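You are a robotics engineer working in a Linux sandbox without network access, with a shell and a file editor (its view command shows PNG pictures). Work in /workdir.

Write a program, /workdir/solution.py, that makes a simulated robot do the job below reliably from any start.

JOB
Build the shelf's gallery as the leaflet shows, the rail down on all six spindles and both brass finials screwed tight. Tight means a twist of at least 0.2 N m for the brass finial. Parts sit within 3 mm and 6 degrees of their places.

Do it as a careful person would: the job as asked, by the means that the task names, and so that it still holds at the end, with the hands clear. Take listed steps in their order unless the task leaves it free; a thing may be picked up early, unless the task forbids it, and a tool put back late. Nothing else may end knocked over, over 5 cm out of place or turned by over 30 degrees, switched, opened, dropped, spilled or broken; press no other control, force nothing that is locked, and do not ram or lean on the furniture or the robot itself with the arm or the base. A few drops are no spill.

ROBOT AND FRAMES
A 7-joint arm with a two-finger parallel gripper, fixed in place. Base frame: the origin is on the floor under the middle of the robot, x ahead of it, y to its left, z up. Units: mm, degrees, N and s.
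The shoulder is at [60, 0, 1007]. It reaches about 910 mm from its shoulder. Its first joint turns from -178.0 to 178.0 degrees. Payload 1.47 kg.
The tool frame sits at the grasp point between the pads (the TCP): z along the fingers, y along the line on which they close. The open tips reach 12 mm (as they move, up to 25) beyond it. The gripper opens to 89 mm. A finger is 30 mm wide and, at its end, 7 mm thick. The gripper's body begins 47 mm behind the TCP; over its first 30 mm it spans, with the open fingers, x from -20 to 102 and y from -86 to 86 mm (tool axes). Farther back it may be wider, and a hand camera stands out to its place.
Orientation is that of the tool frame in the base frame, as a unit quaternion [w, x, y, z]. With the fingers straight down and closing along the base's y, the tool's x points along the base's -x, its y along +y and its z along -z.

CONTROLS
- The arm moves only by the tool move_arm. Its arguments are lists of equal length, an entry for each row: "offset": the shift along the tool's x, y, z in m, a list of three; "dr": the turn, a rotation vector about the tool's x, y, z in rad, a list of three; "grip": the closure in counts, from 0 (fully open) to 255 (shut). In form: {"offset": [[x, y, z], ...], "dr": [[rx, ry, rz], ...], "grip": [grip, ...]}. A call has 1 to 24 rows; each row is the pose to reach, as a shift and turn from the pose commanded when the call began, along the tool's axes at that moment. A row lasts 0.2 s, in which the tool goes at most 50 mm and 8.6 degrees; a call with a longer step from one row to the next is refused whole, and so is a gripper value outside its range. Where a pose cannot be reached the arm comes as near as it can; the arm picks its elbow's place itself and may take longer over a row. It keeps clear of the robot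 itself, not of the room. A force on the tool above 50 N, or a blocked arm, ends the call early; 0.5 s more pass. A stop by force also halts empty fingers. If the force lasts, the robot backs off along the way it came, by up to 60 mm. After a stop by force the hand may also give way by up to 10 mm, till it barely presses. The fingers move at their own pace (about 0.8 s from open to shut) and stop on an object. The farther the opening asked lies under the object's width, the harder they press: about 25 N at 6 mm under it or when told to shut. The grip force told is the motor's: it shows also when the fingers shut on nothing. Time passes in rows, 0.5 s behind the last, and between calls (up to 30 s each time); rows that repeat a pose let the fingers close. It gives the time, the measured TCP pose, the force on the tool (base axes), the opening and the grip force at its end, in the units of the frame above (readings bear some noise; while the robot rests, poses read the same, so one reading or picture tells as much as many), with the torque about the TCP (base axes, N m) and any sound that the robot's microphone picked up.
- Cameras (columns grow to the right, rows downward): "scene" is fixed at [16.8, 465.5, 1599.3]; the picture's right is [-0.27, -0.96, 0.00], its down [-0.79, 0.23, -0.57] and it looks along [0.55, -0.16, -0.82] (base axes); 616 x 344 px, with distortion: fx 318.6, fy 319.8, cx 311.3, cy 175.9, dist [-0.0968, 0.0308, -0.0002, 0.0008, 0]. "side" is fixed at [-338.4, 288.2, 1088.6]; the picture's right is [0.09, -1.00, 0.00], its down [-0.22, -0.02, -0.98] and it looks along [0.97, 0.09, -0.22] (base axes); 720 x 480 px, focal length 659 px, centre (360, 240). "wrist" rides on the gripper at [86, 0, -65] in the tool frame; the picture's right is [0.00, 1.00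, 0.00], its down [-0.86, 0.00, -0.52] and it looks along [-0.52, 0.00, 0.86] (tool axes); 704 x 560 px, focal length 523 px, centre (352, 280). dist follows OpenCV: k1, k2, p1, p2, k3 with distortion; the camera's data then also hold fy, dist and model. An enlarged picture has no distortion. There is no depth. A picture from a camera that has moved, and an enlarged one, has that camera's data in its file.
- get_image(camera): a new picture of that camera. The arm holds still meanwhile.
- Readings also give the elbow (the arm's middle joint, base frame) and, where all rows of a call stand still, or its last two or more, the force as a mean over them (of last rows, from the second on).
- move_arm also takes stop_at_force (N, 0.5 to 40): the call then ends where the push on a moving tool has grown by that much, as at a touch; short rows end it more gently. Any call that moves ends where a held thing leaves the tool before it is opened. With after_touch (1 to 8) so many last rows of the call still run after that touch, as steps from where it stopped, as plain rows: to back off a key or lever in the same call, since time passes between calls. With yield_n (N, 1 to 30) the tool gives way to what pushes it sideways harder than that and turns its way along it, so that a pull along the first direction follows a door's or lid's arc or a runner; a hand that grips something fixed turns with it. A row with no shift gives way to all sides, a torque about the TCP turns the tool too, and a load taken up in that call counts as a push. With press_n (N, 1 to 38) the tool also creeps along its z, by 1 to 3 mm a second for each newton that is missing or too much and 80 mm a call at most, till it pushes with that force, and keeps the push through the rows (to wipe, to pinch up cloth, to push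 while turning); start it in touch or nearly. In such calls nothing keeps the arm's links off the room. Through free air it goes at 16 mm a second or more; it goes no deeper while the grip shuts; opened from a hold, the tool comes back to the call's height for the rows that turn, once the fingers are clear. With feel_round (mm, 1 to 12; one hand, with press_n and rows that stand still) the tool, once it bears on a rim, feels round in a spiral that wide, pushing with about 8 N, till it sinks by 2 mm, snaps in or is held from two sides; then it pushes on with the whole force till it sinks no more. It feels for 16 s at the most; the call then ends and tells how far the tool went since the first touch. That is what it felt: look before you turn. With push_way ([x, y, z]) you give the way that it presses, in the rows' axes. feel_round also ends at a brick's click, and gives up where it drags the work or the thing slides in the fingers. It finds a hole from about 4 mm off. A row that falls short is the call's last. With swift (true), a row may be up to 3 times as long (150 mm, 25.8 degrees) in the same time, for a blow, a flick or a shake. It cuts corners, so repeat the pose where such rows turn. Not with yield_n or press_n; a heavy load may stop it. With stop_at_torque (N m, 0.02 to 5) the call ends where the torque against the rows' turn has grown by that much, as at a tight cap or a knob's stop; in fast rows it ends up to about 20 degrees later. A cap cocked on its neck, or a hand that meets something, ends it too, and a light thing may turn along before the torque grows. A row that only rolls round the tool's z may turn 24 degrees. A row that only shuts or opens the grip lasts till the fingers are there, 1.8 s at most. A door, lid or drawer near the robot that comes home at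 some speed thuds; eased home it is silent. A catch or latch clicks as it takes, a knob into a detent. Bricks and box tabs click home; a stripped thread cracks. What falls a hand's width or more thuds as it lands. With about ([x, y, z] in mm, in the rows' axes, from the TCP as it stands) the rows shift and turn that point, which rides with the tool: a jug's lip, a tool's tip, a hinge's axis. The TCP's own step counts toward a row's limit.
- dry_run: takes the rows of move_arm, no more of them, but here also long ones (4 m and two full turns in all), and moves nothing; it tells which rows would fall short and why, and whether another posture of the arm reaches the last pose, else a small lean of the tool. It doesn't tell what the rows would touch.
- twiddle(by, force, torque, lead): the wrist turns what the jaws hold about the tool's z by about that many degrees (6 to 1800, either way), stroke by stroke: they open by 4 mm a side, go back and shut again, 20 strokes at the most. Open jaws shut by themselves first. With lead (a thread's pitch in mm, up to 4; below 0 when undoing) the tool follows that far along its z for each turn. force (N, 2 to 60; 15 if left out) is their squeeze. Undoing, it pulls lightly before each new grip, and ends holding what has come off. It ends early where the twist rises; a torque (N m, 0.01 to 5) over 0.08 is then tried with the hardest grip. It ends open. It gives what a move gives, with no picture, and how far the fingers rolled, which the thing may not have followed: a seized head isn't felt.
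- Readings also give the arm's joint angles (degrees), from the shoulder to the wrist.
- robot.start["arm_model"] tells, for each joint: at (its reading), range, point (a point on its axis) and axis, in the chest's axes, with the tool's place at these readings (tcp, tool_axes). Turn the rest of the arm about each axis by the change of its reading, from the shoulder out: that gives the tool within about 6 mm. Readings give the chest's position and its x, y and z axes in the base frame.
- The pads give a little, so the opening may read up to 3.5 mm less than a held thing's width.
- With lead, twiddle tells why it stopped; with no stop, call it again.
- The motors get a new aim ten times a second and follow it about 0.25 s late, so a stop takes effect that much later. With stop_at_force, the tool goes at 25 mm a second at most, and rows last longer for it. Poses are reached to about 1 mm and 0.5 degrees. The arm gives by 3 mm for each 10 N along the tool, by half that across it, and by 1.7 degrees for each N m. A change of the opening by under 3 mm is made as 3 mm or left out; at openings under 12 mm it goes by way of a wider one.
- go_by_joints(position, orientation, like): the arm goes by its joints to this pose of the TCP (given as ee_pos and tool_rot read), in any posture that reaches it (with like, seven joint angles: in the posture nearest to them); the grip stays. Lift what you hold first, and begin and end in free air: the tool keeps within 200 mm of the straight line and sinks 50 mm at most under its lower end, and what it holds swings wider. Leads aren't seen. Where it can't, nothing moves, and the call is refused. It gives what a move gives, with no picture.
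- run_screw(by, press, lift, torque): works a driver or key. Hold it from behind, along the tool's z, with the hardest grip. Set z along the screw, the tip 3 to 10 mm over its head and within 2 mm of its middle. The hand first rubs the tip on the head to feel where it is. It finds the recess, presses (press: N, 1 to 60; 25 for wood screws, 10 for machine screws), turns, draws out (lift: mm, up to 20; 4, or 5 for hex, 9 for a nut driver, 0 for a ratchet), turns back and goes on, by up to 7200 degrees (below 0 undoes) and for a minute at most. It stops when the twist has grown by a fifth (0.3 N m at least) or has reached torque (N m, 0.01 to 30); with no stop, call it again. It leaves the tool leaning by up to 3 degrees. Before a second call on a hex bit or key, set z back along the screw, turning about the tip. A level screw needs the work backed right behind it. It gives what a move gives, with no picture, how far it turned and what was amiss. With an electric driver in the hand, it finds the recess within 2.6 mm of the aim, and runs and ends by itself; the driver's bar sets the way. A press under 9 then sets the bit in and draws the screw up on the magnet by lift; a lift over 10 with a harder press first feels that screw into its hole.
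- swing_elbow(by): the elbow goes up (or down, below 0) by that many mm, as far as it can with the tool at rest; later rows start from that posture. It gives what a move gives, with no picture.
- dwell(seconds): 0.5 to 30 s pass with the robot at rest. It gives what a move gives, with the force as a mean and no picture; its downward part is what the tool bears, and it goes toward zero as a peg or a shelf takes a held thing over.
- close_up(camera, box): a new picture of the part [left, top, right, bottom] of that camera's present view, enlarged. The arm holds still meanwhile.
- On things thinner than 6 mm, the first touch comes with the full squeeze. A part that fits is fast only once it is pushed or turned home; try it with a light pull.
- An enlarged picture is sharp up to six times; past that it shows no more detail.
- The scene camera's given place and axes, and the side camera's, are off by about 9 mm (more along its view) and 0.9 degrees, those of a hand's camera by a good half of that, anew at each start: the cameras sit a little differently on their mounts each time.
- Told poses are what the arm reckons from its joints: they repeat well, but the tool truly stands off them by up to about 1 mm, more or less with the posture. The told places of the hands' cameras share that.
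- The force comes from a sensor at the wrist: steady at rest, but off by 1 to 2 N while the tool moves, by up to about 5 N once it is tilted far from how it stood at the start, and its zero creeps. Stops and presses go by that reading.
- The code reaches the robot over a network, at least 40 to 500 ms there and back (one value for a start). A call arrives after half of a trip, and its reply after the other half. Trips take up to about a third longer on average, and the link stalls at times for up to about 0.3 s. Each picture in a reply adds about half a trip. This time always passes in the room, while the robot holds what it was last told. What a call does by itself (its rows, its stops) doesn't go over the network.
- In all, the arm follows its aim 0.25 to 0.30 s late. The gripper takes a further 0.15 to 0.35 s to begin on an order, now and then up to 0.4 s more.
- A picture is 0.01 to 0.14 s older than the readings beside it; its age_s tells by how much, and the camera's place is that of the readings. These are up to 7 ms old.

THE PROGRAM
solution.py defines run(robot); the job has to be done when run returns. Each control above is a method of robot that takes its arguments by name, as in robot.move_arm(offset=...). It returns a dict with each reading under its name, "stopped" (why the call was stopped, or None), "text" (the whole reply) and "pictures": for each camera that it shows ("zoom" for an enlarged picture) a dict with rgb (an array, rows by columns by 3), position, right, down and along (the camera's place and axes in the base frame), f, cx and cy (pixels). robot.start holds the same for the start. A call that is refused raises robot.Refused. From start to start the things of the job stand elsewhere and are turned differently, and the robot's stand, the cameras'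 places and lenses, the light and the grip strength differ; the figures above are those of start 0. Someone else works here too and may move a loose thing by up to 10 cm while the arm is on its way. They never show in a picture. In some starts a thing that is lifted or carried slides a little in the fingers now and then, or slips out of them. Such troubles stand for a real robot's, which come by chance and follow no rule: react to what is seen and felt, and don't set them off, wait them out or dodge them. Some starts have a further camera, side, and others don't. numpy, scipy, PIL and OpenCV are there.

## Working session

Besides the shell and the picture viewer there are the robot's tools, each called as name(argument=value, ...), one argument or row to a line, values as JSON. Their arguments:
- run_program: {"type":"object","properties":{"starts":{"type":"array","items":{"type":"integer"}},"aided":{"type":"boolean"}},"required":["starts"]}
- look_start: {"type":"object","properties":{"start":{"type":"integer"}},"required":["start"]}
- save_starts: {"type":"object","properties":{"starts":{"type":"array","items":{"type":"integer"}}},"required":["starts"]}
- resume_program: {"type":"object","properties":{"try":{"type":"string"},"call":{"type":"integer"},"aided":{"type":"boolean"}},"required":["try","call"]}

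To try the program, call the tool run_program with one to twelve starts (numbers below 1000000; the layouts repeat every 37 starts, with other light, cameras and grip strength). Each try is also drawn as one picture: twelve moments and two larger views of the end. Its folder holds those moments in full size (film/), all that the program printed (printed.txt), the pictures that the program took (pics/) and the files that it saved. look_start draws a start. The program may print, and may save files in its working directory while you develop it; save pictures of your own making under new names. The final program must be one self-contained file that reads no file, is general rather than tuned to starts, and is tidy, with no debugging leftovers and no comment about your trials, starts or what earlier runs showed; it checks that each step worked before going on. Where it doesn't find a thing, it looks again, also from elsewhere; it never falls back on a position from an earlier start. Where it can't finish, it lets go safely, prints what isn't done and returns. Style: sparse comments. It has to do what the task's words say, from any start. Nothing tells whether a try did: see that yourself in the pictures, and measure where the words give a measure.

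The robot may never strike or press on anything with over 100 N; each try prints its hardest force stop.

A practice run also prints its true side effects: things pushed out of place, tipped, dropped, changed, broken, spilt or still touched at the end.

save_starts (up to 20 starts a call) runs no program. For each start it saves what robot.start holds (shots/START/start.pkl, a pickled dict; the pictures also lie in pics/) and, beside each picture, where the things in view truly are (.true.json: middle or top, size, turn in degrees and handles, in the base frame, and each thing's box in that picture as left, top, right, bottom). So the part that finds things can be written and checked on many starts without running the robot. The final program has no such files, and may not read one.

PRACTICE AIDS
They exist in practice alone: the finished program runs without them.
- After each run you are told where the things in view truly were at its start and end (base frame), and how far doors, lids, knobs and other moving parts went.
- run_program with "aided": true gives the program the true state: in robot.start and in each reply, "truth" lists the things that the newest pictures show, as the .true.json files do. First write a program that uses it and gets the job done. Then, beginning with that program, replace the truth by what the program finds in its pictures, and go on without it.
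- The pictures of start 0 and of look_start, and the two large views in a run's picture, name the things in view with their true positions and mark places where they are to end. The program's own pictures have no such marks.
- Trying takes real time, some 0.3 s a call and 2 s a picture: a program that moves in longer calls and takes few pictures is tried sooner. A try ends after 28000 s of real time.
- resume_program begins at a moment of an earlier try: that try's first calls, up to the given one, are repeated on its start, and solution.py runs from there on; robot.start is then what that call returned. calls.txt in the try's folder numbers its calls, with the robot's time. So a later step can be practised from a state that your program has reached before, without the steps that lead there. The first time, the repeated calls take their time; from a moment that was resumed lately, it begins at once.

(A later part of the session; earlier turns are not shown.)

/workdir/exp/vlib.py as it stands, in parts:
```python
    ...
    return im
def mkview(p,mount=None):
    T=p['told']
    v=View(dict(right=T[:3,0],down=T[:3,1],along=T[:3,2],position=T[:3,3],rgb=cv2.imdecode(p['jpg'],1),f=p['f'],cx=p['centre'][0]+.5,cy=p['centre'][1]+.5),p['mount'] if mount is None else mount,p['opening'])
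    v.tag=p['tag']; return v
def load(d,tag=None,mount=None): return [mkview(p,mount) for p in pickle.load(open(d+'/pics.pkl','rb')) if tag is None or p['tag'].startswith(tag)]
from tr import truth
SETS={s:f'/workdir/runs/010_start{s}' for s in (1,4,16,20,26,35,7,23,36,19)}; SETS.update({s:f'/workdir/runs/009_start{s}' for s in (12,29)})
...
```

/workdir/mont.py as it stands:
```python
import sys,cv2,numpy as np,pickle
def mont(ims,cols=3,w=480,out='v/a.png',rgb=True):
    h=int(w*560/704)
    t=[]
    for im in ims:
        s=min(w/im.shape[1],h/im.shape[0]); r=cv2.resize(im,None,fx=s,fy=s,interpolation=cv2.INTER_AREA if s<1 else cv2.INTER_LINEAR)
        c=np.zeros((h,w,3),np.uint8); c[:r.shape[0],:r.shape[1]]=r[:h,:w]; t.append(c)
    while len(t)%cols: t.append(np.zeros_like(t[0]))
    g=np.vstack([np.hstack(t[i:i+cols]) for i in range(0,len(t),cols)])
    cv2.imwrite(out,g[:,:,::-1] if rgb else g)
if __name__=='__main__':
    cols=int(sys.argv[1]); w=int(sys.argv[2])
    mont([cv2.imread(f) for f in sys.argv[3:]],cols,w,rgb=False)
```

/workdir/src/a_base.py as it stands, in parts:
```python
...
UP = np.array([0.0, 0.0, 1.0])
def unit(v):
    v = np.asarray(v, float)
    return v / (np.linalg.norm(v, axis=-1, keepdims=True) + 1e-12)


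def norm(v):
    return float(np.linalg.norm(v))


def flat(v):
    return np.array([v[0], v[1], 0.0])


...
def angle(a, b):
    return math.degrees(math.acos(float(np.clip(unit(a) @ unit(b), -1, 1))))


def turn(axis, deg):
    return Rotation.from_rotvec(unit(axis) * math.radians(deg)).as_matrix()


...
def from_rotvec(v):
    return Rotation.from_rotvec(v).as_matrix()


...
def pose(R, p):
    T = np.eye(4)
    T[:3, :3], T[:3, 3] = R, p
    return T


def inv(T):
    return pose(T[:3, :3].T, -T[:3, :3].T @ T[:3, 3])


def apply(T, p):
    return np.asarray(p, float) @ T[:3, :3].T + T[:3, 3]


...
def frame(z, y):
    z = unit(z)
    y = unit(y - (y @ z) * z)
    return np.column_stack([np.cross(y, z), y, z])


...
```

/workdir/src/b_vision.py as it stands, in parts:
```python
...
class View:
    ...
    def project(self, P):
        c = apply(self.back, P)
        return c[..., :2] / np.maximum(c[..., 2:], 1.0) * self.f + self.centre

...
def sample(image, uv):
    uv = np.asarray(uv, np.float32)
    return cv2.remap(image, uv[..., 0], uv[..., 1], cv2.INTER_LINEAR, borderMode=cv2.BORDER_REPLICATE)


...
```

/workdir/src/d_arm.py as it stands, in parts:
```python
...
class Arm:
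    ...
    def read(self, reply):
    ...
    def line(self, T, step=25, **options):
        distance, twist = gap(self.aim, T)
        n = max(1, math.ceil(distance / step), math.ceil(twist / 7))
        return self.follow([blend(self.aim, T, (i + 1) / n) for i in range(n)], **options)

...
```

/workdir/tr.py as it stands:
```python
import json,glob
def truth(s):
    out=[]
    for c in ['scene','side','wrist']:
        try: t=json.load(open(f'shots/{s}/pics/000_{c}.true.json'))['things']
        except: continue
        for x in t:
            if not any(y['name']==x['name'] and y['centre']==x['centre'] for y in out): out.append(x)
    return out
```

View /workdir/v/a.png

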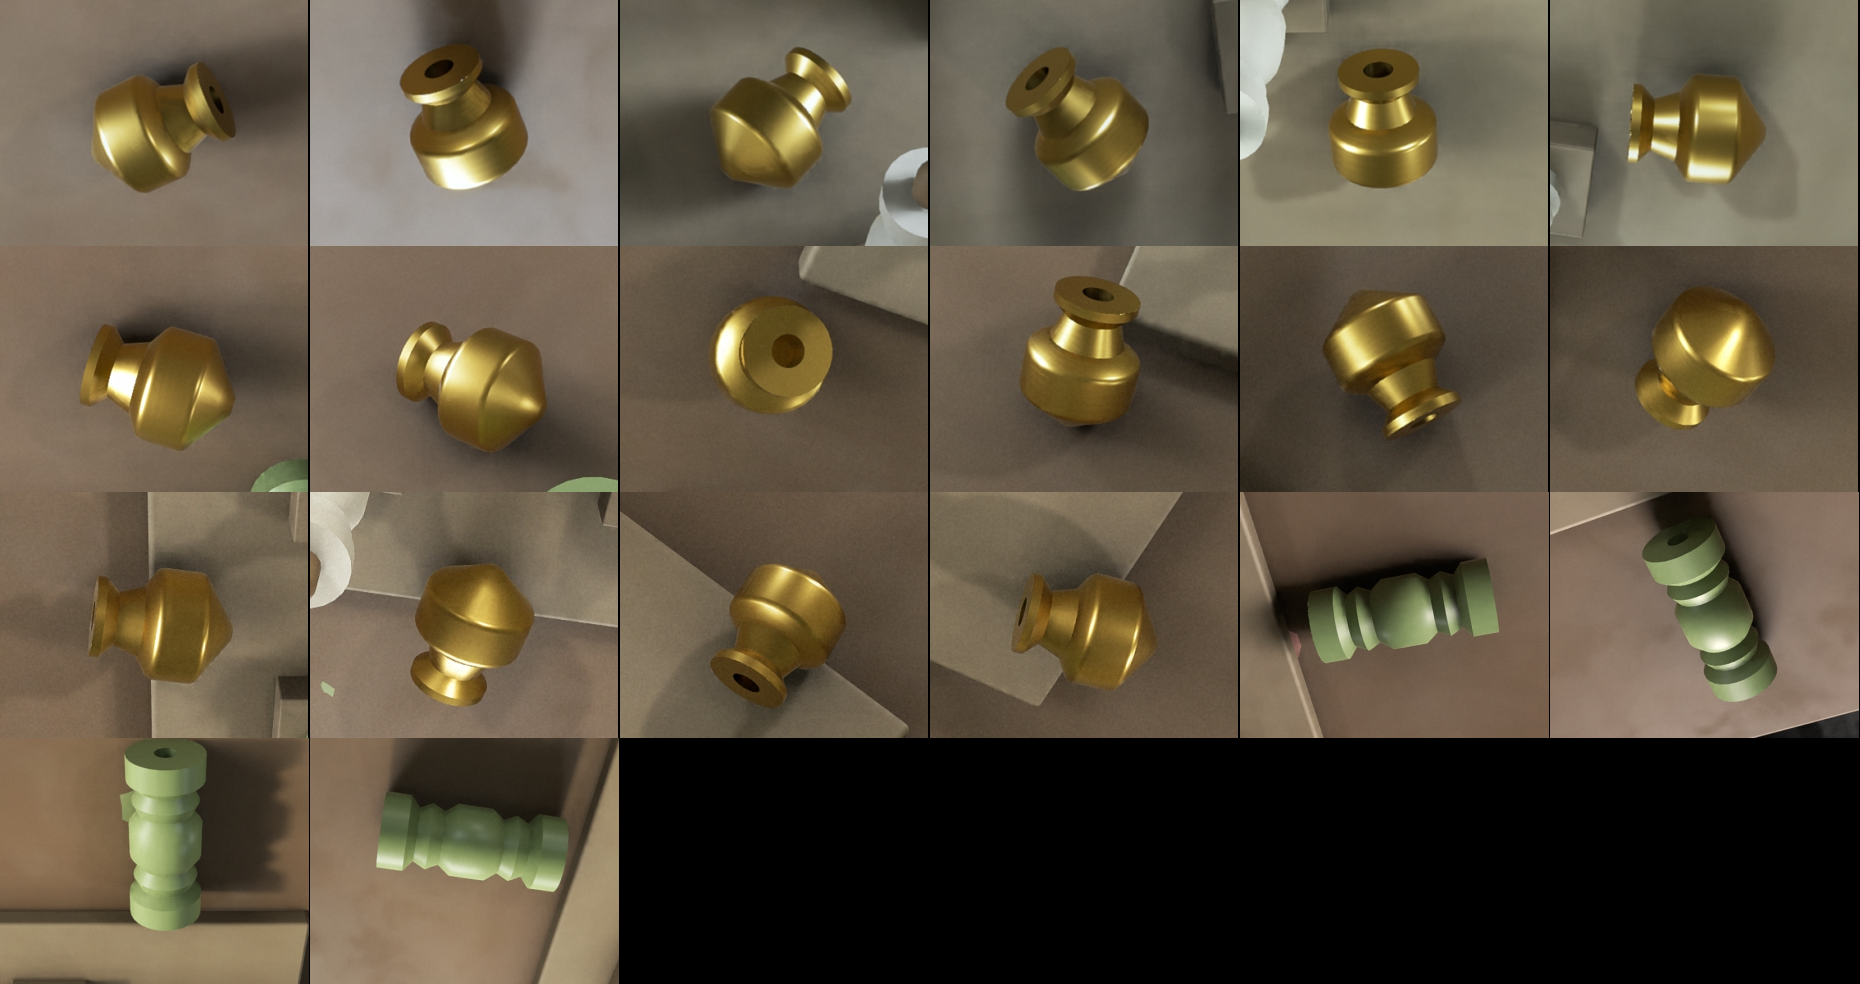

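```bash
cd /workdir; cat > /tmp/t.py <<'E'
exec(open('exp/vlib.py').read())
BA=pickle.load(open('exp/ba.pkl','rb'))
ims=[]
for s in (35,19):
    V=load(SETS[s],'survey',BA[s][0]); L=[x for x in truth(s) if 'leaf' in x['name']][0]; print(L)
    T=pose(turn(UP,L['yaw']),L['centre'][:2]+[740])
    for v in (V[5],V[6],V[7]):
        im=v.rgb.copy()
        for poly in ([[-210,-96,0],[210,-96,0],[210,96,0],[-210,96,0]],[[-210,-96,0],[210,-96,0],[210,39,265],[-210,39,265]]):
            cv2.polylines(im,[v.project(apply(T,poly)).astype(np.int32)],True,(255,0,255),1)
        ims.append(im)
ims.append(cv2.imread('start0/pics/000_side.png')[:,:,::-1])
s=36; V=load(SETS[s],'survey',BA[s][0]); B=[x for x in truth(s) if x['name']=='rail board'][0]; T=pose(turn(UP,B['yaw']),B['centre'][:2]+[757])
g=np.stack(np.meshgrid(np.arange(-160,160,.5),np.arange(60,-60,-.5),[0]),-1)[:,:,0]
r=[sample(v.rgb,v.project(apply(T,g))) for v in V[1:3]]
for im in r:
    for x in range(-150,151,10): cv2.line(im,(320+2*x,0),(320+2*x,5+5*(x%50==0)),(255,0,255))
    for y in range(-50,51,10): cv2.line(im,(0,120+2*y),(5+5*(y%50==0),120+2*y),(255,0,255))
ims.append(np.vstack(r))
mont(ims,4,470)
E
python3 /tmp/t.py
```

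```text
{'name': 'shelf leaflet', 'centre': [722.0, 541.0, 873.0], 'size': [420.0, 193.0, 265.0], 'yaw': -46.0, 'tilt': 0, 'foot_top_z': [740.0, 1005.0], 'box': [376, 51, 521, 227]}
{'name': 'shelf leaflet', 'centre': [625.0, 545.0, 873.0], 'size': [420.0, 193.0, 265.0], 'yaw': -60.0, 'tilt': 0, 'foot_top_z': [740.0, 1005.0], 'box': [104, 59, 260, 240]}
```

View /workdir/v/a.png

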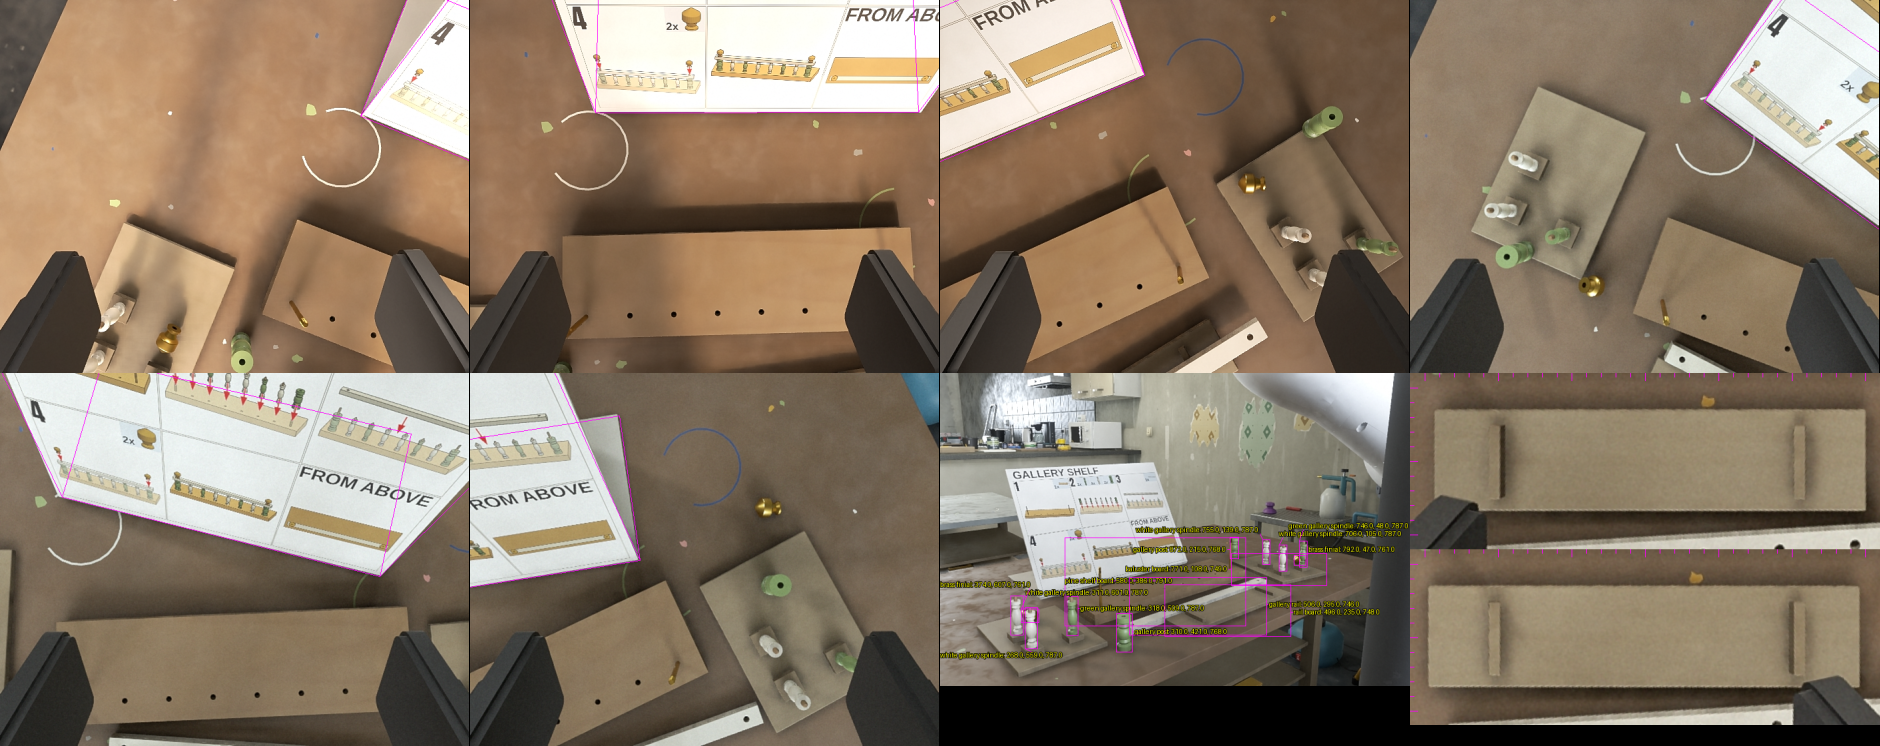

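```bash
cd /workdir; cat > src/b_vision.py <<'E'


CAMERA = pose(frame([-0.517, 0, 0.856], [-0.856, 0, -0.517]), [86, 0, -64.3])


class Lens:
    """What is learnt about the wrist camera: the error of its mount and how pine looks to it."""

    def __init__(self):
        self.mount = np.eye(4)
        self.pine = np.log([167, 142, 110]).astype(np.float32)


class View:
    """A wrist picture with its camera."""

    def __init__(self, picture, lens, opening):
        u, _, v = np.linalg.svd(np.column_stack([picture['right'], picture['down'], picture['along']]))
        self.told = pose(u @ v, picture['position'])
        self.tool = self.told @ inv(CAMERA)
        self.f = float(picture['f'])
        self.centre = np.array([picture['cx'], picture['cy']]) - 0.5
        self.rgb = np.asarray(picture['rgb'])
        self.size = np.array(self.rgb.shape[1::-1])
        self.opening = opening
        self.logs = np.log(cv2.GaussianBlur(self.rgb.astype(np.float32), (0, 0), 0.8) + 12)
        self.adopt(lens)

    def adopt(self, lens):
        self.pose = self.told @ lens.mount
        self.back = inv(self.pose)
        self.eye = self.pose[:3, 3]
        self.pine = lens.pine
        self.maps = {}
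        fingers = silhouette(self, self.tool, finger_pieces(self.opening))
        self.free = 1 - cv2.dilate(fingers, np.ones((2 * int(0.005 * self.f) + 1,) * 2, np.uint8))

    def project(self, P):
        c = apply(self.back, P)
        return c[..., :2] / np.maximum(c[..., 2:], 1.0) * self.f + self.centre

    def scale(self, P):
        """Pixels per millimetre at P."""
        return self.f / max(apply(self.back, P)[2], 1.0)

    def on_level(self, uv, z):
        uv = np.asarray(uv, float)
        ray = np.concatenate([(uv - self.centre) / self.f, np.ones(uv.shape[:-1] + (1,))], -1) @ self.pose[:3, :3].T
        return self.eye + ray * ((z - self.eye[2]) / np.minimum(ray[..., 2:], -1e-3))

    def inside(self, uv, margin=0):
        return np.all((uv >= margin) & (uv <= self.size - 1 - margin), -1)

    def sees(self, P, margin=2):
        uv = self.project(P)
        return self.inside(uv, margin) & (lookup(self.free, uv) > 0)

    def colour(self, name):
        """From 0 to 1, how much each pixel has that colour."""
        if not self.maps:
            red, light, blue = cv2.split(self.logs - self.pine)
            red, blue = red - light, blue - light
            green = np.minimum(ramp(-red - 0.8 * blue, 0.1, 0.24), ramp(-red, 0.1, 0.18)) * ramp(light, -1.3, -1)
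            brass = ramp(0.7 * red - blue, 0.15, 0.33)
            white = ramp(blue - red + 0.25 * light, 0.15, 0.3) * ramp(light, -0.7, -0.3) * (1 - green)
            grey = ramp(0.03 * light - cv2.blur(red, (3, 3)), 0.015, 0.04)
            plain = ramp(light, -1.2, -0.9) * (1 - np.maximum(np.maximum(white, green), brass))
            self.maps = {'green': green, 'brass': brass, 'white': white, 'grey': grey * plain, 'brown': (1 - grey) * plain}
        return self.maps[name]

    def spots(self, scale):
        """How much darker each pixel is than what lies round it, for spots as small as a hole."""
        kernel = cv2.getStructuringElement(cv2.MORPH_RECT, (int(11 * scale) | 1,) * 2)
        return cv2.morphologyEx(self.logs.mean(2), cv2.MORPH_BLACKHAT, kernel)


def ramp(x, low, high):
    return np.clip((x - low) / (high - low), 0, 1)


def lookup(image, uv):
    i = np.clip(np.rint(uv), 0, np.array(image.shape[1::-1]) - 1).astype(int)
    return image[i[..., 1], i[..., 0]]


def sample(image, uv):
    uv = np.asarray(uv, np.float32)
    return cv2.remap(image, uv[..., 0], uv[..., 1], cv2.INTER_LINEAR, borderMode=cv2.BORDER_REPLICATE)


def paint(shape, outlines):
    mask = np.zeros(shape, np.uint8)
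    for uv in outlines:
        cv2.fillConvexPoly(mask, cv2.convexHull(np.clip(uv * 16, -2e5, 2e5).astype(np.int32)), 1, cv2.LINE_8, 4)
    return mask


def silhouette(view, T, pieces):
    return paint(view.rgb.shape[:2], [view.project(apply(T, p)) for p in pieces])


def box(x, y, z):
    return np.array([[a, b, c] for a in x for b in y for c in z], float)


def ring(r, z, n=48):
    t = np.arange(n) * 2 * math.pi / n
    return np.column_stack([r * np.cos(t), r * np.sin(t), np.full(n, z)])


def lathe(profile, n=48):
    return [np.vstack([ring(r0, z0, n), ring(r1, z1, n)]) for (z0, r0), (z1, r1) in zip(profile, profile[1:]) if z1 > z0]


def mirrored(half):
    return [(-z, r) for z, r in half[::-1]] + half


def tip_reach(opening):
    """How far the finger tips stand beyond the TCP."""
    return math.sqrt(55.0 ** 2 - (opening / 2 - 8.8) ** 2) - 29.7


def finger_pieces(opening):
    pieces = [box((-15.2, 15.2), (0, 7), (-39, 0)), box((-8, 8), (7, 14), (-39, -7)),
              box((-15, 15), (1, 21), (-60, -36)), box((-12, 12), (5, 36), (-70, -50))]
    return [(p + [0, opening / 2, tip_reach(opening)]) * [1, side, 1] for side in (1, -1) for p in pieces]


def outline(view, T, pieces, step):
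    """Points of the silhouette of a union of convex pieces, with their outward normals in the picture."""
    shapes = [view.project(apply(T, p)) for p in pieces]
    points, normals = [], []
    for piece, uv in zip(pieces, shapes):
        i = cv2.convexHull(uv.astype(np.float32), returnPoints=False, clockwise=False)[:, 0]
        j = np.roll(i, -1)
        length = np.linalg.norm(piece[j] - piece[i], axis=1) + 1e-9
        total = np.concatenate([[0], np.cumsum(length)])
        s = np.arange(step / 2, total[-1], step)
        k = np.searchsorted(total, s) - 1
        t = ((s - total[k]) / length[k])[:, None]
        points.append(piece[i[k]] * (1 - t) + piece[j[k]] * t)
        normals.append(unit(uv[j] - uv[i])[k][:, ::-1] * [1, -1])
    points, normals = np.vstack(points), np.vstack(normals)
    uv = view.project(apply(T, points))
    keep = view.inside(uv, 4)
    if len(pieces) > 1:
        mask = paint(view.rgb.shape[:2], shapes)
        keep &= (lookup(mask, uv + 1.8 * normals) == 0) & (lookup(mask, uv + 3.5 * normals) == 0)
    return points[keep], normals[keep]


# Weights on log R, G, B that rise from the surroundings into a thing of that colour.
TINTS = {'green': (-3.0, 3.6, -0.6), 'brass': (0.6, 0.6, -1.2), 'white': (-1.2, 0.0, 1.7), 'dark': (-0.6, -0.3, 0.0),
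         'grey': (-2.0, 2.3, 0.0), 'pine': (0.3, 1.2, -1.2)}


def find_edges(view, uv, normals, tint, reach):
    """For each point, the offset along its normal to the best edge, and that edge's strength."""
    t = np.arange(-math.ceil(reach) - 3, math.ceil(reach) + 4, 1.0)
    line = uv[:, None] + t[None, :, None] * normals[:, None]
    side = normals[:, None, ::-1] * [1.0, -1.0]
    logs = sum(sample(view.logs, line + k * side) for k in (-1, 0, 1)) / 3
    drop = (logs[:, :-4] + 2 * logs[:, 1:-3] - 2 * logs[:, 3:-1] - logs[:, 4:]) / 3
    signed = drop @ TINTS[tint]
    strength = np.maximum(signed, 0) + 0.15 * np.linalg.norm(drop, axis=2) * (signed > -0.02)
    strength[:, 1:-1] *= (strength[:, 1:-1] >= strength[:, :-2]) & (strength[:, 1:-1] >= strength[:, 2:])
    t, strength = t[3:-3], strength[:, 1:-1]
    best = np.argmax(np.sqrt(strength) * np.exp(-0.25 * (t / reach) ** 2), 1)
    # The lens blurs in linear light, so that is where the edge is halfway.
    offset, span = t[best], np.arange(-3, 3.1, 0.5)
    for _ in range(2):
        line = uv[:, None] + (offset[:, None] + span)[..., None] * normals[:, None]
        light = sum(sample(view.rgb, line + k * side).astype(float) ** 2.2 for k in (-1, 0, 1))
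        inner, outer = light[:, :2].mean(1), light[:, -2:].mean(1)
        way = (inner - outer) / (inner + outer + 1) ** 2
        share = np.einsum('ijk,ik->ij', light - outer[:, None], way) / (np.sum((inner - outer) * way, 1)[:, None] + 1e-12)
        offset = offset + np.clip(np.clip(share[:, 1:-1], -0.1, 1.1).sum(1) * 0.5 - 2.75, -1, 1)
    return offset, strength[np.arange(len(uv)), best]


def fit(place, spreads, views, contour, reaches):
    """Moves a model's contours onto the pictures' edges.

    place(x) is the model's pose and spreads the range expected of x; contour(view, T) lists
    (points, normals, tint); reaches are the search ranges in mm. Returns the pose and the
    share of the contour that lies on an edge.
    """
    x = np.zeros(len(spreads))
    prior = np.diag(1 / np.square(np.array(spreads, float)))
    for reach in list(reaches) + [None]:
        T = place(x)
        nearby = [T] + [place(x + d) for d in np.eye(len(x)) * 1e-3]
        misses, slopes, weights, hits = [], [], [], []
        for view in views:
            for points, normals, tint in contour(view, T):
                if len(points) < 3:
                    continue
                uv = np.array([view.project(apply(M, points)) for M in nearby])
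                scale = view.scale(apply(T, points.mean(0)))
                pixels = max((reach or reaches[-1]) * scale, 2.0)
                offset, strength = find_edges(view, uv[0], normals, tint, pixels)
                spread = max(0.3 * pixels, 0.6)
                misses.append(offset / spread)
                slopes.append(np.sum((uv[1:] - uv[0]) * normals, 2).T / 1e-3 / spread)
                weights.append(0.3 * ramp(strength, 0.02, 0.1))
                hits.append((np.abs(offset) < max(1.0, 0.35 * scale)) & (strength > 0.03))
        if not hits:
            return T, 0.0
        if reach is None:
            return T, np.concatenate(hits).sum() / max(sum(map(len, hits)), 12)
        r, J, weight = np.concatenate(misses), np.vstack(slopes), np.concatenate(weights)
        move = np.zeros(len(x))
        for soft in (4.0, 3.0, 2.0, 1.6, 1.6):
            w = weight / (1 + ((J @ move - r) / soft) ** 2) ** 2
            move = np.linalg.solve(J.T @ (J * w[:, None]) + prior, J.T @ (w * r) - prior @ x)
        x += move


def nudged(T, x):
    """T shifted by x[:3] mm and turned by x[3:] degrees about its own axes."""
    return T @ pose(from_rotvec(np.radians(np.append(x[3:], np.zeros(6 - len(x))))), x[:3])


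def slid(T, x):
    """A flat thing's pose, shifted by x[:3] mm and turned by x[3] degrees about the vertical."""
    return T @ pose(turn(UP, x[3]), x[:3])


class Plan:
    """The pictures laid out on a level grid, for finding flat shapes."""
    CELL = 2.5

    def __init__(self, views, level):
        feet = np.array([v.on_level(v.centre, level) for v in views])
        self.middle = (feet.min(0) + feet.max(0)) / 2
        self.n = int((np.linalg.norm(feet - self.middle, axis=1).max() + 330) / self.CELL)
        span = np.arange(-self.n, self.n + 1) * self.CELL
        self.grid = np.stack(np.meshgrid(span, span, [0]), -1)[:, :, 0] + flat(self.middle)
        self.views = views

    def layer(self, image_of, level):
        """The mean of what the pictures show at that level; 0 where none sees it."""
        total, count = np.zeros((2,) + self.grid.shape[:2], np.float32)
        for view in self.views:
            uv = view.project(self.grid + level * UP)
            seen = sample(view.free, uv) * view.inside(uv, 2)
            total += seen * sample(image_of(view), uv)
            count += seen
        return total / np.maximum(count, 1)

    def cover(self, T, piece):
        return paint(self.grid.shape[:2], [(apply(T, piece) - self.middle)[:, :2] / self.CELL + self.n])

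    def match(self, terms, level, headings):
        """The best pose for a pattern and its score; each term is a layer, a weight and a rectangle (x, x, y, y)."""
        size, pad = 2 * self.n + 1, 100
        best = (None, -math.inf)
        for deg in headings:
            M = cv2.getRotationMatrix2D((self.n, self.n), float(deg), 1) + [[0, 0, pad], [0, 0, pad]]
            sums, score = {}, 0
            for layer, weight, rectangle in terms:
                if id(layer) not in sums:
                    sums[id(layer)] = cv2.integral(cv2.warpAffine(layer, M, (size + 2 * pad,) * 2), sdepth=cv2.CV_32F)
                x0, x1, y0, y1 = (int(math.floor(v / self.CELL + 1)) + pad for v in rectangle)
                S = sums[id(layer)]
                strip = S[y1:y1 + size] - S[y0:y0 + size]
                score = score + (strip[:, x1:x1 + size] - strip[:, x0:x0 + size]) * (weight / (x1 - x0) / (y1 - y0))
            _, top, _, (i, j) = cv2.minMaxLoc(score)
            if top > best[1]:
                R = turn(UP, deg)
                best = (pose(R, flat(self.middle) + R @ [i - self.n, j - self.n, 0] * self.CELL + level * UP), top)
        return best


def surround(layer, weight, x, y, width):
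    """Pattern terms for the four strips round a rectangle."""
    return [(layer, weight / 4, r) for r in ((-x - width, -x, -y, y), (x, x + width, -y, y),
                                             (-x, x, -y - width, -y), (-x, x, y, y + width))]
E
cat > src/c_kinds.py <<'E'


class Kind:
    """A turned part: its colour, its painted profile as (z, radius), and the tilts in which it lies at rest."""

    def __init__(self, name, tint, profile, tilts, pegs=()):
        self.name, self.tint, self.profile, self.tilts = name, tint, profile, tilts
        self.pieces, self.rough = lathe(profile), lathe(profile, 16)
        self.foot, self.head = profile[0][0], profile[-1][0]
        self.radius = max(r for _, r in profile)
        self.reversible = profile[0][1] == profile[-1][1]
        whole = [(-z, r) for z, r in pegs[::-1]] + list(profile) + list(pegs)
        heights = np.union1d([z for z, _ in whole], np.arange(whole[0][0], whole[-1][0], 4.0))
        self.points = np.vstack([ring(np.interp(z, *np.array(whole).T), z, 14) for z in heights])

    def resting_height(self, tilt):
        return -min(z * math.cos(math.radians(tilt)) - r * math.sin(math.radians(tilt)) for z, r in self.profile)

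    def contour(self, view, T):
        return [(*outline(view, T, self.pieces, max(1.0, 2.5 / view.scale(T[:3, 3]))), self.tint)]


SPINDLE = mirrored([(5.5, 8), (14.7, 4.3), (18.3, 6.35), (21.7, 4.3), (23.7, 7.5), (28.8, 7.5)])
PEGS = [(28.9, 3), (34, 3), (36.5, 1.5)]
WHITE = Kind('white spindle', 'white', SPINDLE, (90,), PEGS)
GREEN = Kind('green spindle', 'green', SPINDLE, (90,), PEGS)
POST = Kind('post', 'green', mirrored([(7, 11.2), (12.5, 8.5), (16, 10.2), (19.5, 8.3), (22, 11.5), (28.5, 11.5)]), (90,))
FINIAL = Kind('finial', 'brass', [(-19, 9), (-17, 9), (-13.6, 6), (-7.7, 8), (-5, 12.5), (5, 12.2), (12, 2.2)], (76, 92, 143))

# The shelf's frame lies on its top, in the middle of the row, with y toward its free side.
ROW = [POST, WHITE, GREEN, WHITE, WHITE, GREEN, WHITE, POST]
SLOTS = box((np.arange(8) - 3.5) * 52, [0], [0])
SHELF_HEIGHT, BOARD_HEIGHT, HOLE_RADIUS = 22, 9, 3.3
SHELF = box((-210, 210), (-24, 96), (-SHELF_HEIGHT, 0))
ROD = Kind('rod', 'brass', [(0, 3), (78.9, 3), (80, 1.9)], ())
RAIL = box((-200, 200), (-11, 11), (-6.5, 6.5))
SPINDLE_BOARD = box((-75, 75), (-100, 100), (-BOARD_HEIGHT, 0))
HOLDERS = np.array([[-35, -55, 10], [35, -55, 10], [-35, 5, 10]])
HOLDER = box((-15, 15), (-15, 15), (-10, 0))
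RAIL_BOARD = box((-150, 150), (-35, 35), (-BOARD_HEIGHT, 0))
BARS = [box((x - 3, x + 3), (-25, 25), (0, 8)) for x in (-105, 105)]
E
git mv 2>/dev/null; mv src/c_space.py src/d_space.py; mv src/d_arm.py src/e_arm.py
python3 - <<'E'
s=open('/workdir/exp/vlib.py').read()
a=s.index('def mkview'); b=s.index('from tr import')
s=s[:a]+'''def mkview(p,lens):
    T=p['told']
    v=View(dict(right=T[:3,0],down=T[:3,1],along=T[:3,2],position=T[:3,3],rgb=cv2.imdecode(p['jpg'],1),f=p['f'],cx=p['centre'][0]+.5,cy=p['centre'][1]+.5),lens,p['opening'])
    v.tag=p['tag']; return v
def load(d,tag=None,lens=None): return [mkview(p,lens or Lens()) for p in pickle.load(open(d+'/pics.pkl','rb')) if tag is None or p['tag'].startswith(tag)]
def ba_lens(s):
    M,S=pickle.load(open('/workdir/exp/ba.pkl','rb'))[s]; L=Lens(); L.mount=M
    P=apply(S,box(range(-160,161,20),(20,50,80),[0]))
    L.pine=np.median(np.vstack([lookup(v.logs,v.project(P[v.sees(P)])) for v in load(SETS[s],'holes',L)]),0); return L,S
'''+s[b:]
open('/workdir/exp/vlib.py','w').write(s)
E
cat > /tmp/t.py <<'E'
exec(open('exp/vlib.py').read())
# fit close views from truth
out=[]; ims=[]
for s,d in SETS.items():
    L,S=ba_lens(s); V=load(d,'part',L); t=truth(s)
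    for tg in sorted({v.tag for v in V}):
        x=t[int(tg.split()[1])]; vs=[v for v in V if v.tag==tg]
        K={'white':WHITE,'green':GREEN,'galle':POST,'brass':FINIAL}[x['name'][:5]]
        best=None
        for hd in (range(0,360,30) if x['tilt']>20 else [0]):
            T0=pose(turn(UP,hd)@turn([0,1,0],x['tilt']),x['centre'])
            if K is FINIAL: T0=T0@pose(np.eye(3),[0,0,3.5])
            T,sh=fit(lambda y:nudged(T0,y),[5,5,5,15,15],vs,K.contour,(4,2,1))
            if best is None or sh>best[1]: best=(T,sh)
        t0=time.time(); T0=best[0]; T,sh=fit(lambda y:nudged(T0,y),[5,5,5,15,15],vs,K.contour,(1,.6,.5)); 
        c=apply(T,[0,0,-3.5 if K is FINIAL else 0])
        print(s,K.name,c-x['centre'],'z %.1f'%T[2,3],'tilt %.1f'%angle(T[:3,2],UP),x['tilt'],'share %.2f'%sh)
        out.append((s,tg,K.name,T))
pickle.dump(out,open('/tmp/fits.pkl','wb'))
E
python3 /tmp/t.py > /tmp/o.txt; awk 'NR%2==0' /tmp/o.txt
```

```text
1 finial [-0.98 -1.17  0.02] z 761.0 tilt 91.0 92 share 0.81
1 post [-0.41 -0.16  0.45] z 777.4 tilt 1.2 0 share 0.60
1 post [-0.61 -0.59  1.07] z 778.1 tilt 1.2 0 share 0.57
4 finial [-0.15 -0.12  0.45] z 761.4 tilt 91.6 92 share 0.92
4 post [-0.79  0.01  0.96] z 769.0 tilt 1.4 0 share 0.60
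4 post [-0.06 -0.8   1.14] z 778.1 tilt 1.3 0 share 0.61
16 green spindle [-0.24 -0.28 -0.19] z 786.8 tilt 0.2 0 share 0.95
20 white spindle [-0.37 -0.33 -0.05] z 786.9 tilt 0.3 0 share 0.95
20 finial [ 0.6  -0.22  0.03] z 753.0 tilt 73.1 74 share 0.83
20 white spindle [0.13 0.06 0.01] z 787.0 tilt 0.3 0 share 0.91
26 white spindle [ 1.31 -1.43  0.21] z 787.2 tilt 0.4 0 share 0.92
26 finial [-0.91 -1.34  0.7 ] z 752.6 tilt 92.2 92 share 0.89
26 white spindle [ 0.29 -1.48  0.72] z 787.7 tilt 0.3 0 share 0.93
35 white spindle [0.01 0.65 0.02] z 787.0 tilt 0.1 0 share 0.98
35 finial [ 0.74 -0.05 -0.1 ] z 760.8 tilt 91.9 92 share 0.91
35 white spindle [0.34 1.02 0.16] z 787.2 tilt 0.2 0 share 0.96
7 finial [-0.85  0.36 -0.07] z 752.8 tilt 76.3 76 share 0.95
7 post [0.05 0.39 0.71] z 768.7 tilt 1.3 0 share 0.57
23 finial [ 0.26 -0.3  -0.12] z 752.7 tilt 75.8 77 share 0.85
23 post [ 0.76 -0.63  1.15] z 769.1 tilt 1.4 0 share 0.57
23 post [ 0.03 -0.34 -1.11] z 749.9 tilt 99.5 90 share 0.46
36 finial [ 0.63 -1.29 -0.48] z 760.4 tilt 92.3 92 share 0.88
36 post [ 0.7  -0.44  0.14] z 777.1 tilt 1.7 0 share 0.58
36 post [ 1.   -1.46  0.94] z 768.9 tilt 1.5 0 share 0.53
19 finial [-0.65  1.83 -1.23] z 751.6 tilt 77.0 77 share 0.87
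19 post [-0.8   0.9   1.32] z 778.3 tilt 2.2 0 share 0.53
19 post [-0.47  0.99  0.21] z 777.2 tilt 1.9 0 share 0.60
12 finial [-1.14  1.16 -0.39] z 752.5 tilt 75.1 75 share 0.74
12 post [-1.78  1.95 -0.21] z 750.8 tilt 87.5 90 share 0.34
12 post [-0.83  1.77  1.19] z 769.2 tilt 2.0 0 share 0.52
29 finial [-0.09 -0.81 -1.02] z 751.8 tilt 76.0 77 share 0.87
29 post [ 0.85 -0.75  0.16] z 777.2 tilt 1.2 0 share 0.49
29 post [0.11 0.44 0.51] z 768.5 tilt 1.1 0 share 0.54
```

```bash
cd /workdir; cat > /tmp/t.py <<'E'
exec(open('exp/vlib.py').read())
F=pickle.load(open('/tmp/fits.pkl','rb'))
data={}
for s,d in SETS.items():
    L,S=ba_lens(s); V=load(d,'part',L)
    for s2,tg,n,T in F:
        if s2==s: data.setdefault(n.split()[-1],[]).append([T,[v for v in V if v.tag==tg],n])
def refine(name,half,sym,tintof):
    half=np.array(half,float)
    for it,reach in enumerate((1.5,1.5,1,1,.7,.5,.5)):
        prof=mirrored([tuple(p) for p in half]) if sym else [tuple(p) for p in half]
        Z=np.array(prof)[:,0]; n=len(half); H=np.eye(2*n)*.5; g=np.zeros(2*n); shs=[]
        for item in data[name]:
            T0,vs,nm=item; K=Kind('k',tintof(nm),prof,())
            T,sh=fit(lambda y:nudged(T0,y),[5,5,5,15,15],vs,K.contour,(reach,)); item[0]=T; shs.append(sh)
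            Js=[];rs=[];ws=[]
            for v in vs:
                (p,nr,tint),=K.contour(v,T); uv=v.project(apply(T,p)); sc=v.scale(T[:3,3])
                off,st=find_edges(v,uv,nr,tint,max(2,reach*sc))
                k=np.clip(np.searchsorted(Z,p[:,2]-1e-6)-1,0,len(Z)-2); t=(p[:,2]-Z[k])/(Z[k+1]-Z[k])
                dz=np.sum((v.project(apply(T,p+[0,0,1e-3]))-uv)*nr,1)/1e-3/sc; dr=np.sum((v.project(apply(T,p+1e-3*unit(p*[1,1,0])))-uv)*nr,1)/1e-3/sc
                J=np.zeros((len(p),2*n+5))
                for kk,w in ((k,1-t),(k+1,t)):
                    idx=np.where(kk>=n,kk-n,n-1-kk) if sym else kk; sg=np.where(kk>=n,1,-1) if sym else 1
                    np.add.at(J,(np.arange(len(p)),2*idx),w*dz*sg); np.add.at(J,(np.arange(len(p)),2*idx+1),w*dr)
                for j in range(5): J[:,2*n+j]=np.sum((v.project(apply(nudged(T,np.eye(5)[j]*1e-3),p))-uv)*nr,1)/1e-3/sc
                Js.append(J); rs.append(off/sc); ws.append(ramp(st,.02,.1)/(1+(off/sc/(reach*.6))**2)**2)
            J=np.vstack(Js); r=np.concatenate(rs); w=np.concatenate(ws); A=J.T@(J*w[:,None]); b=J.T@(w*r); m=2*n
            X=np.linalg.solve(A[m:,m:]+1e-3*np.eye(5),A[m:,:m]); H+=A[:m,:m]-A[:m,m:]@X; g+=b[:m]-X.T@b[m:]
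        half+=np.clip(np.linalg.solve(H,g),-.7,.7).reshape(-1,2)
    print(name,np.mean(shs),[tuple(p.round(2).tolist()) for p in half])
refine('post',[(6,11), (12, 8), (15, 10.2), (18, 8.3), (21, 11.5), (28.5, 11.5)],1,lambda n:'green')
refine('spindle',SPINDLE[6:],1,lambda n:n.split()[0])
refine('finial',FINIAL.profile,0,lambda n:'brass')
E
python3 /tmp/t.py
```

```text
post 0.9415421300236183 [(5.42, 11.54), (9.55, 8.58), (13.52, 10.56), (17.47, 8.57), (20.57, 12.03), (28.54, 12.0)]
spindle 0.97559733141577 [(5.09, 7.93), (14.89, 4.76), (18.32, 6.6), (21.7, 4.3), (23.65, 7.56), (28.6, 7.49)]
finial 0.9233303518142296 [(-18.63, 8.98), (-16.69, 9.0), (-13.74, 5.86), (-8.42, 7.79), (-4.85, 12.31), (4.7, 12.35), (12.33, 1.93)]
```

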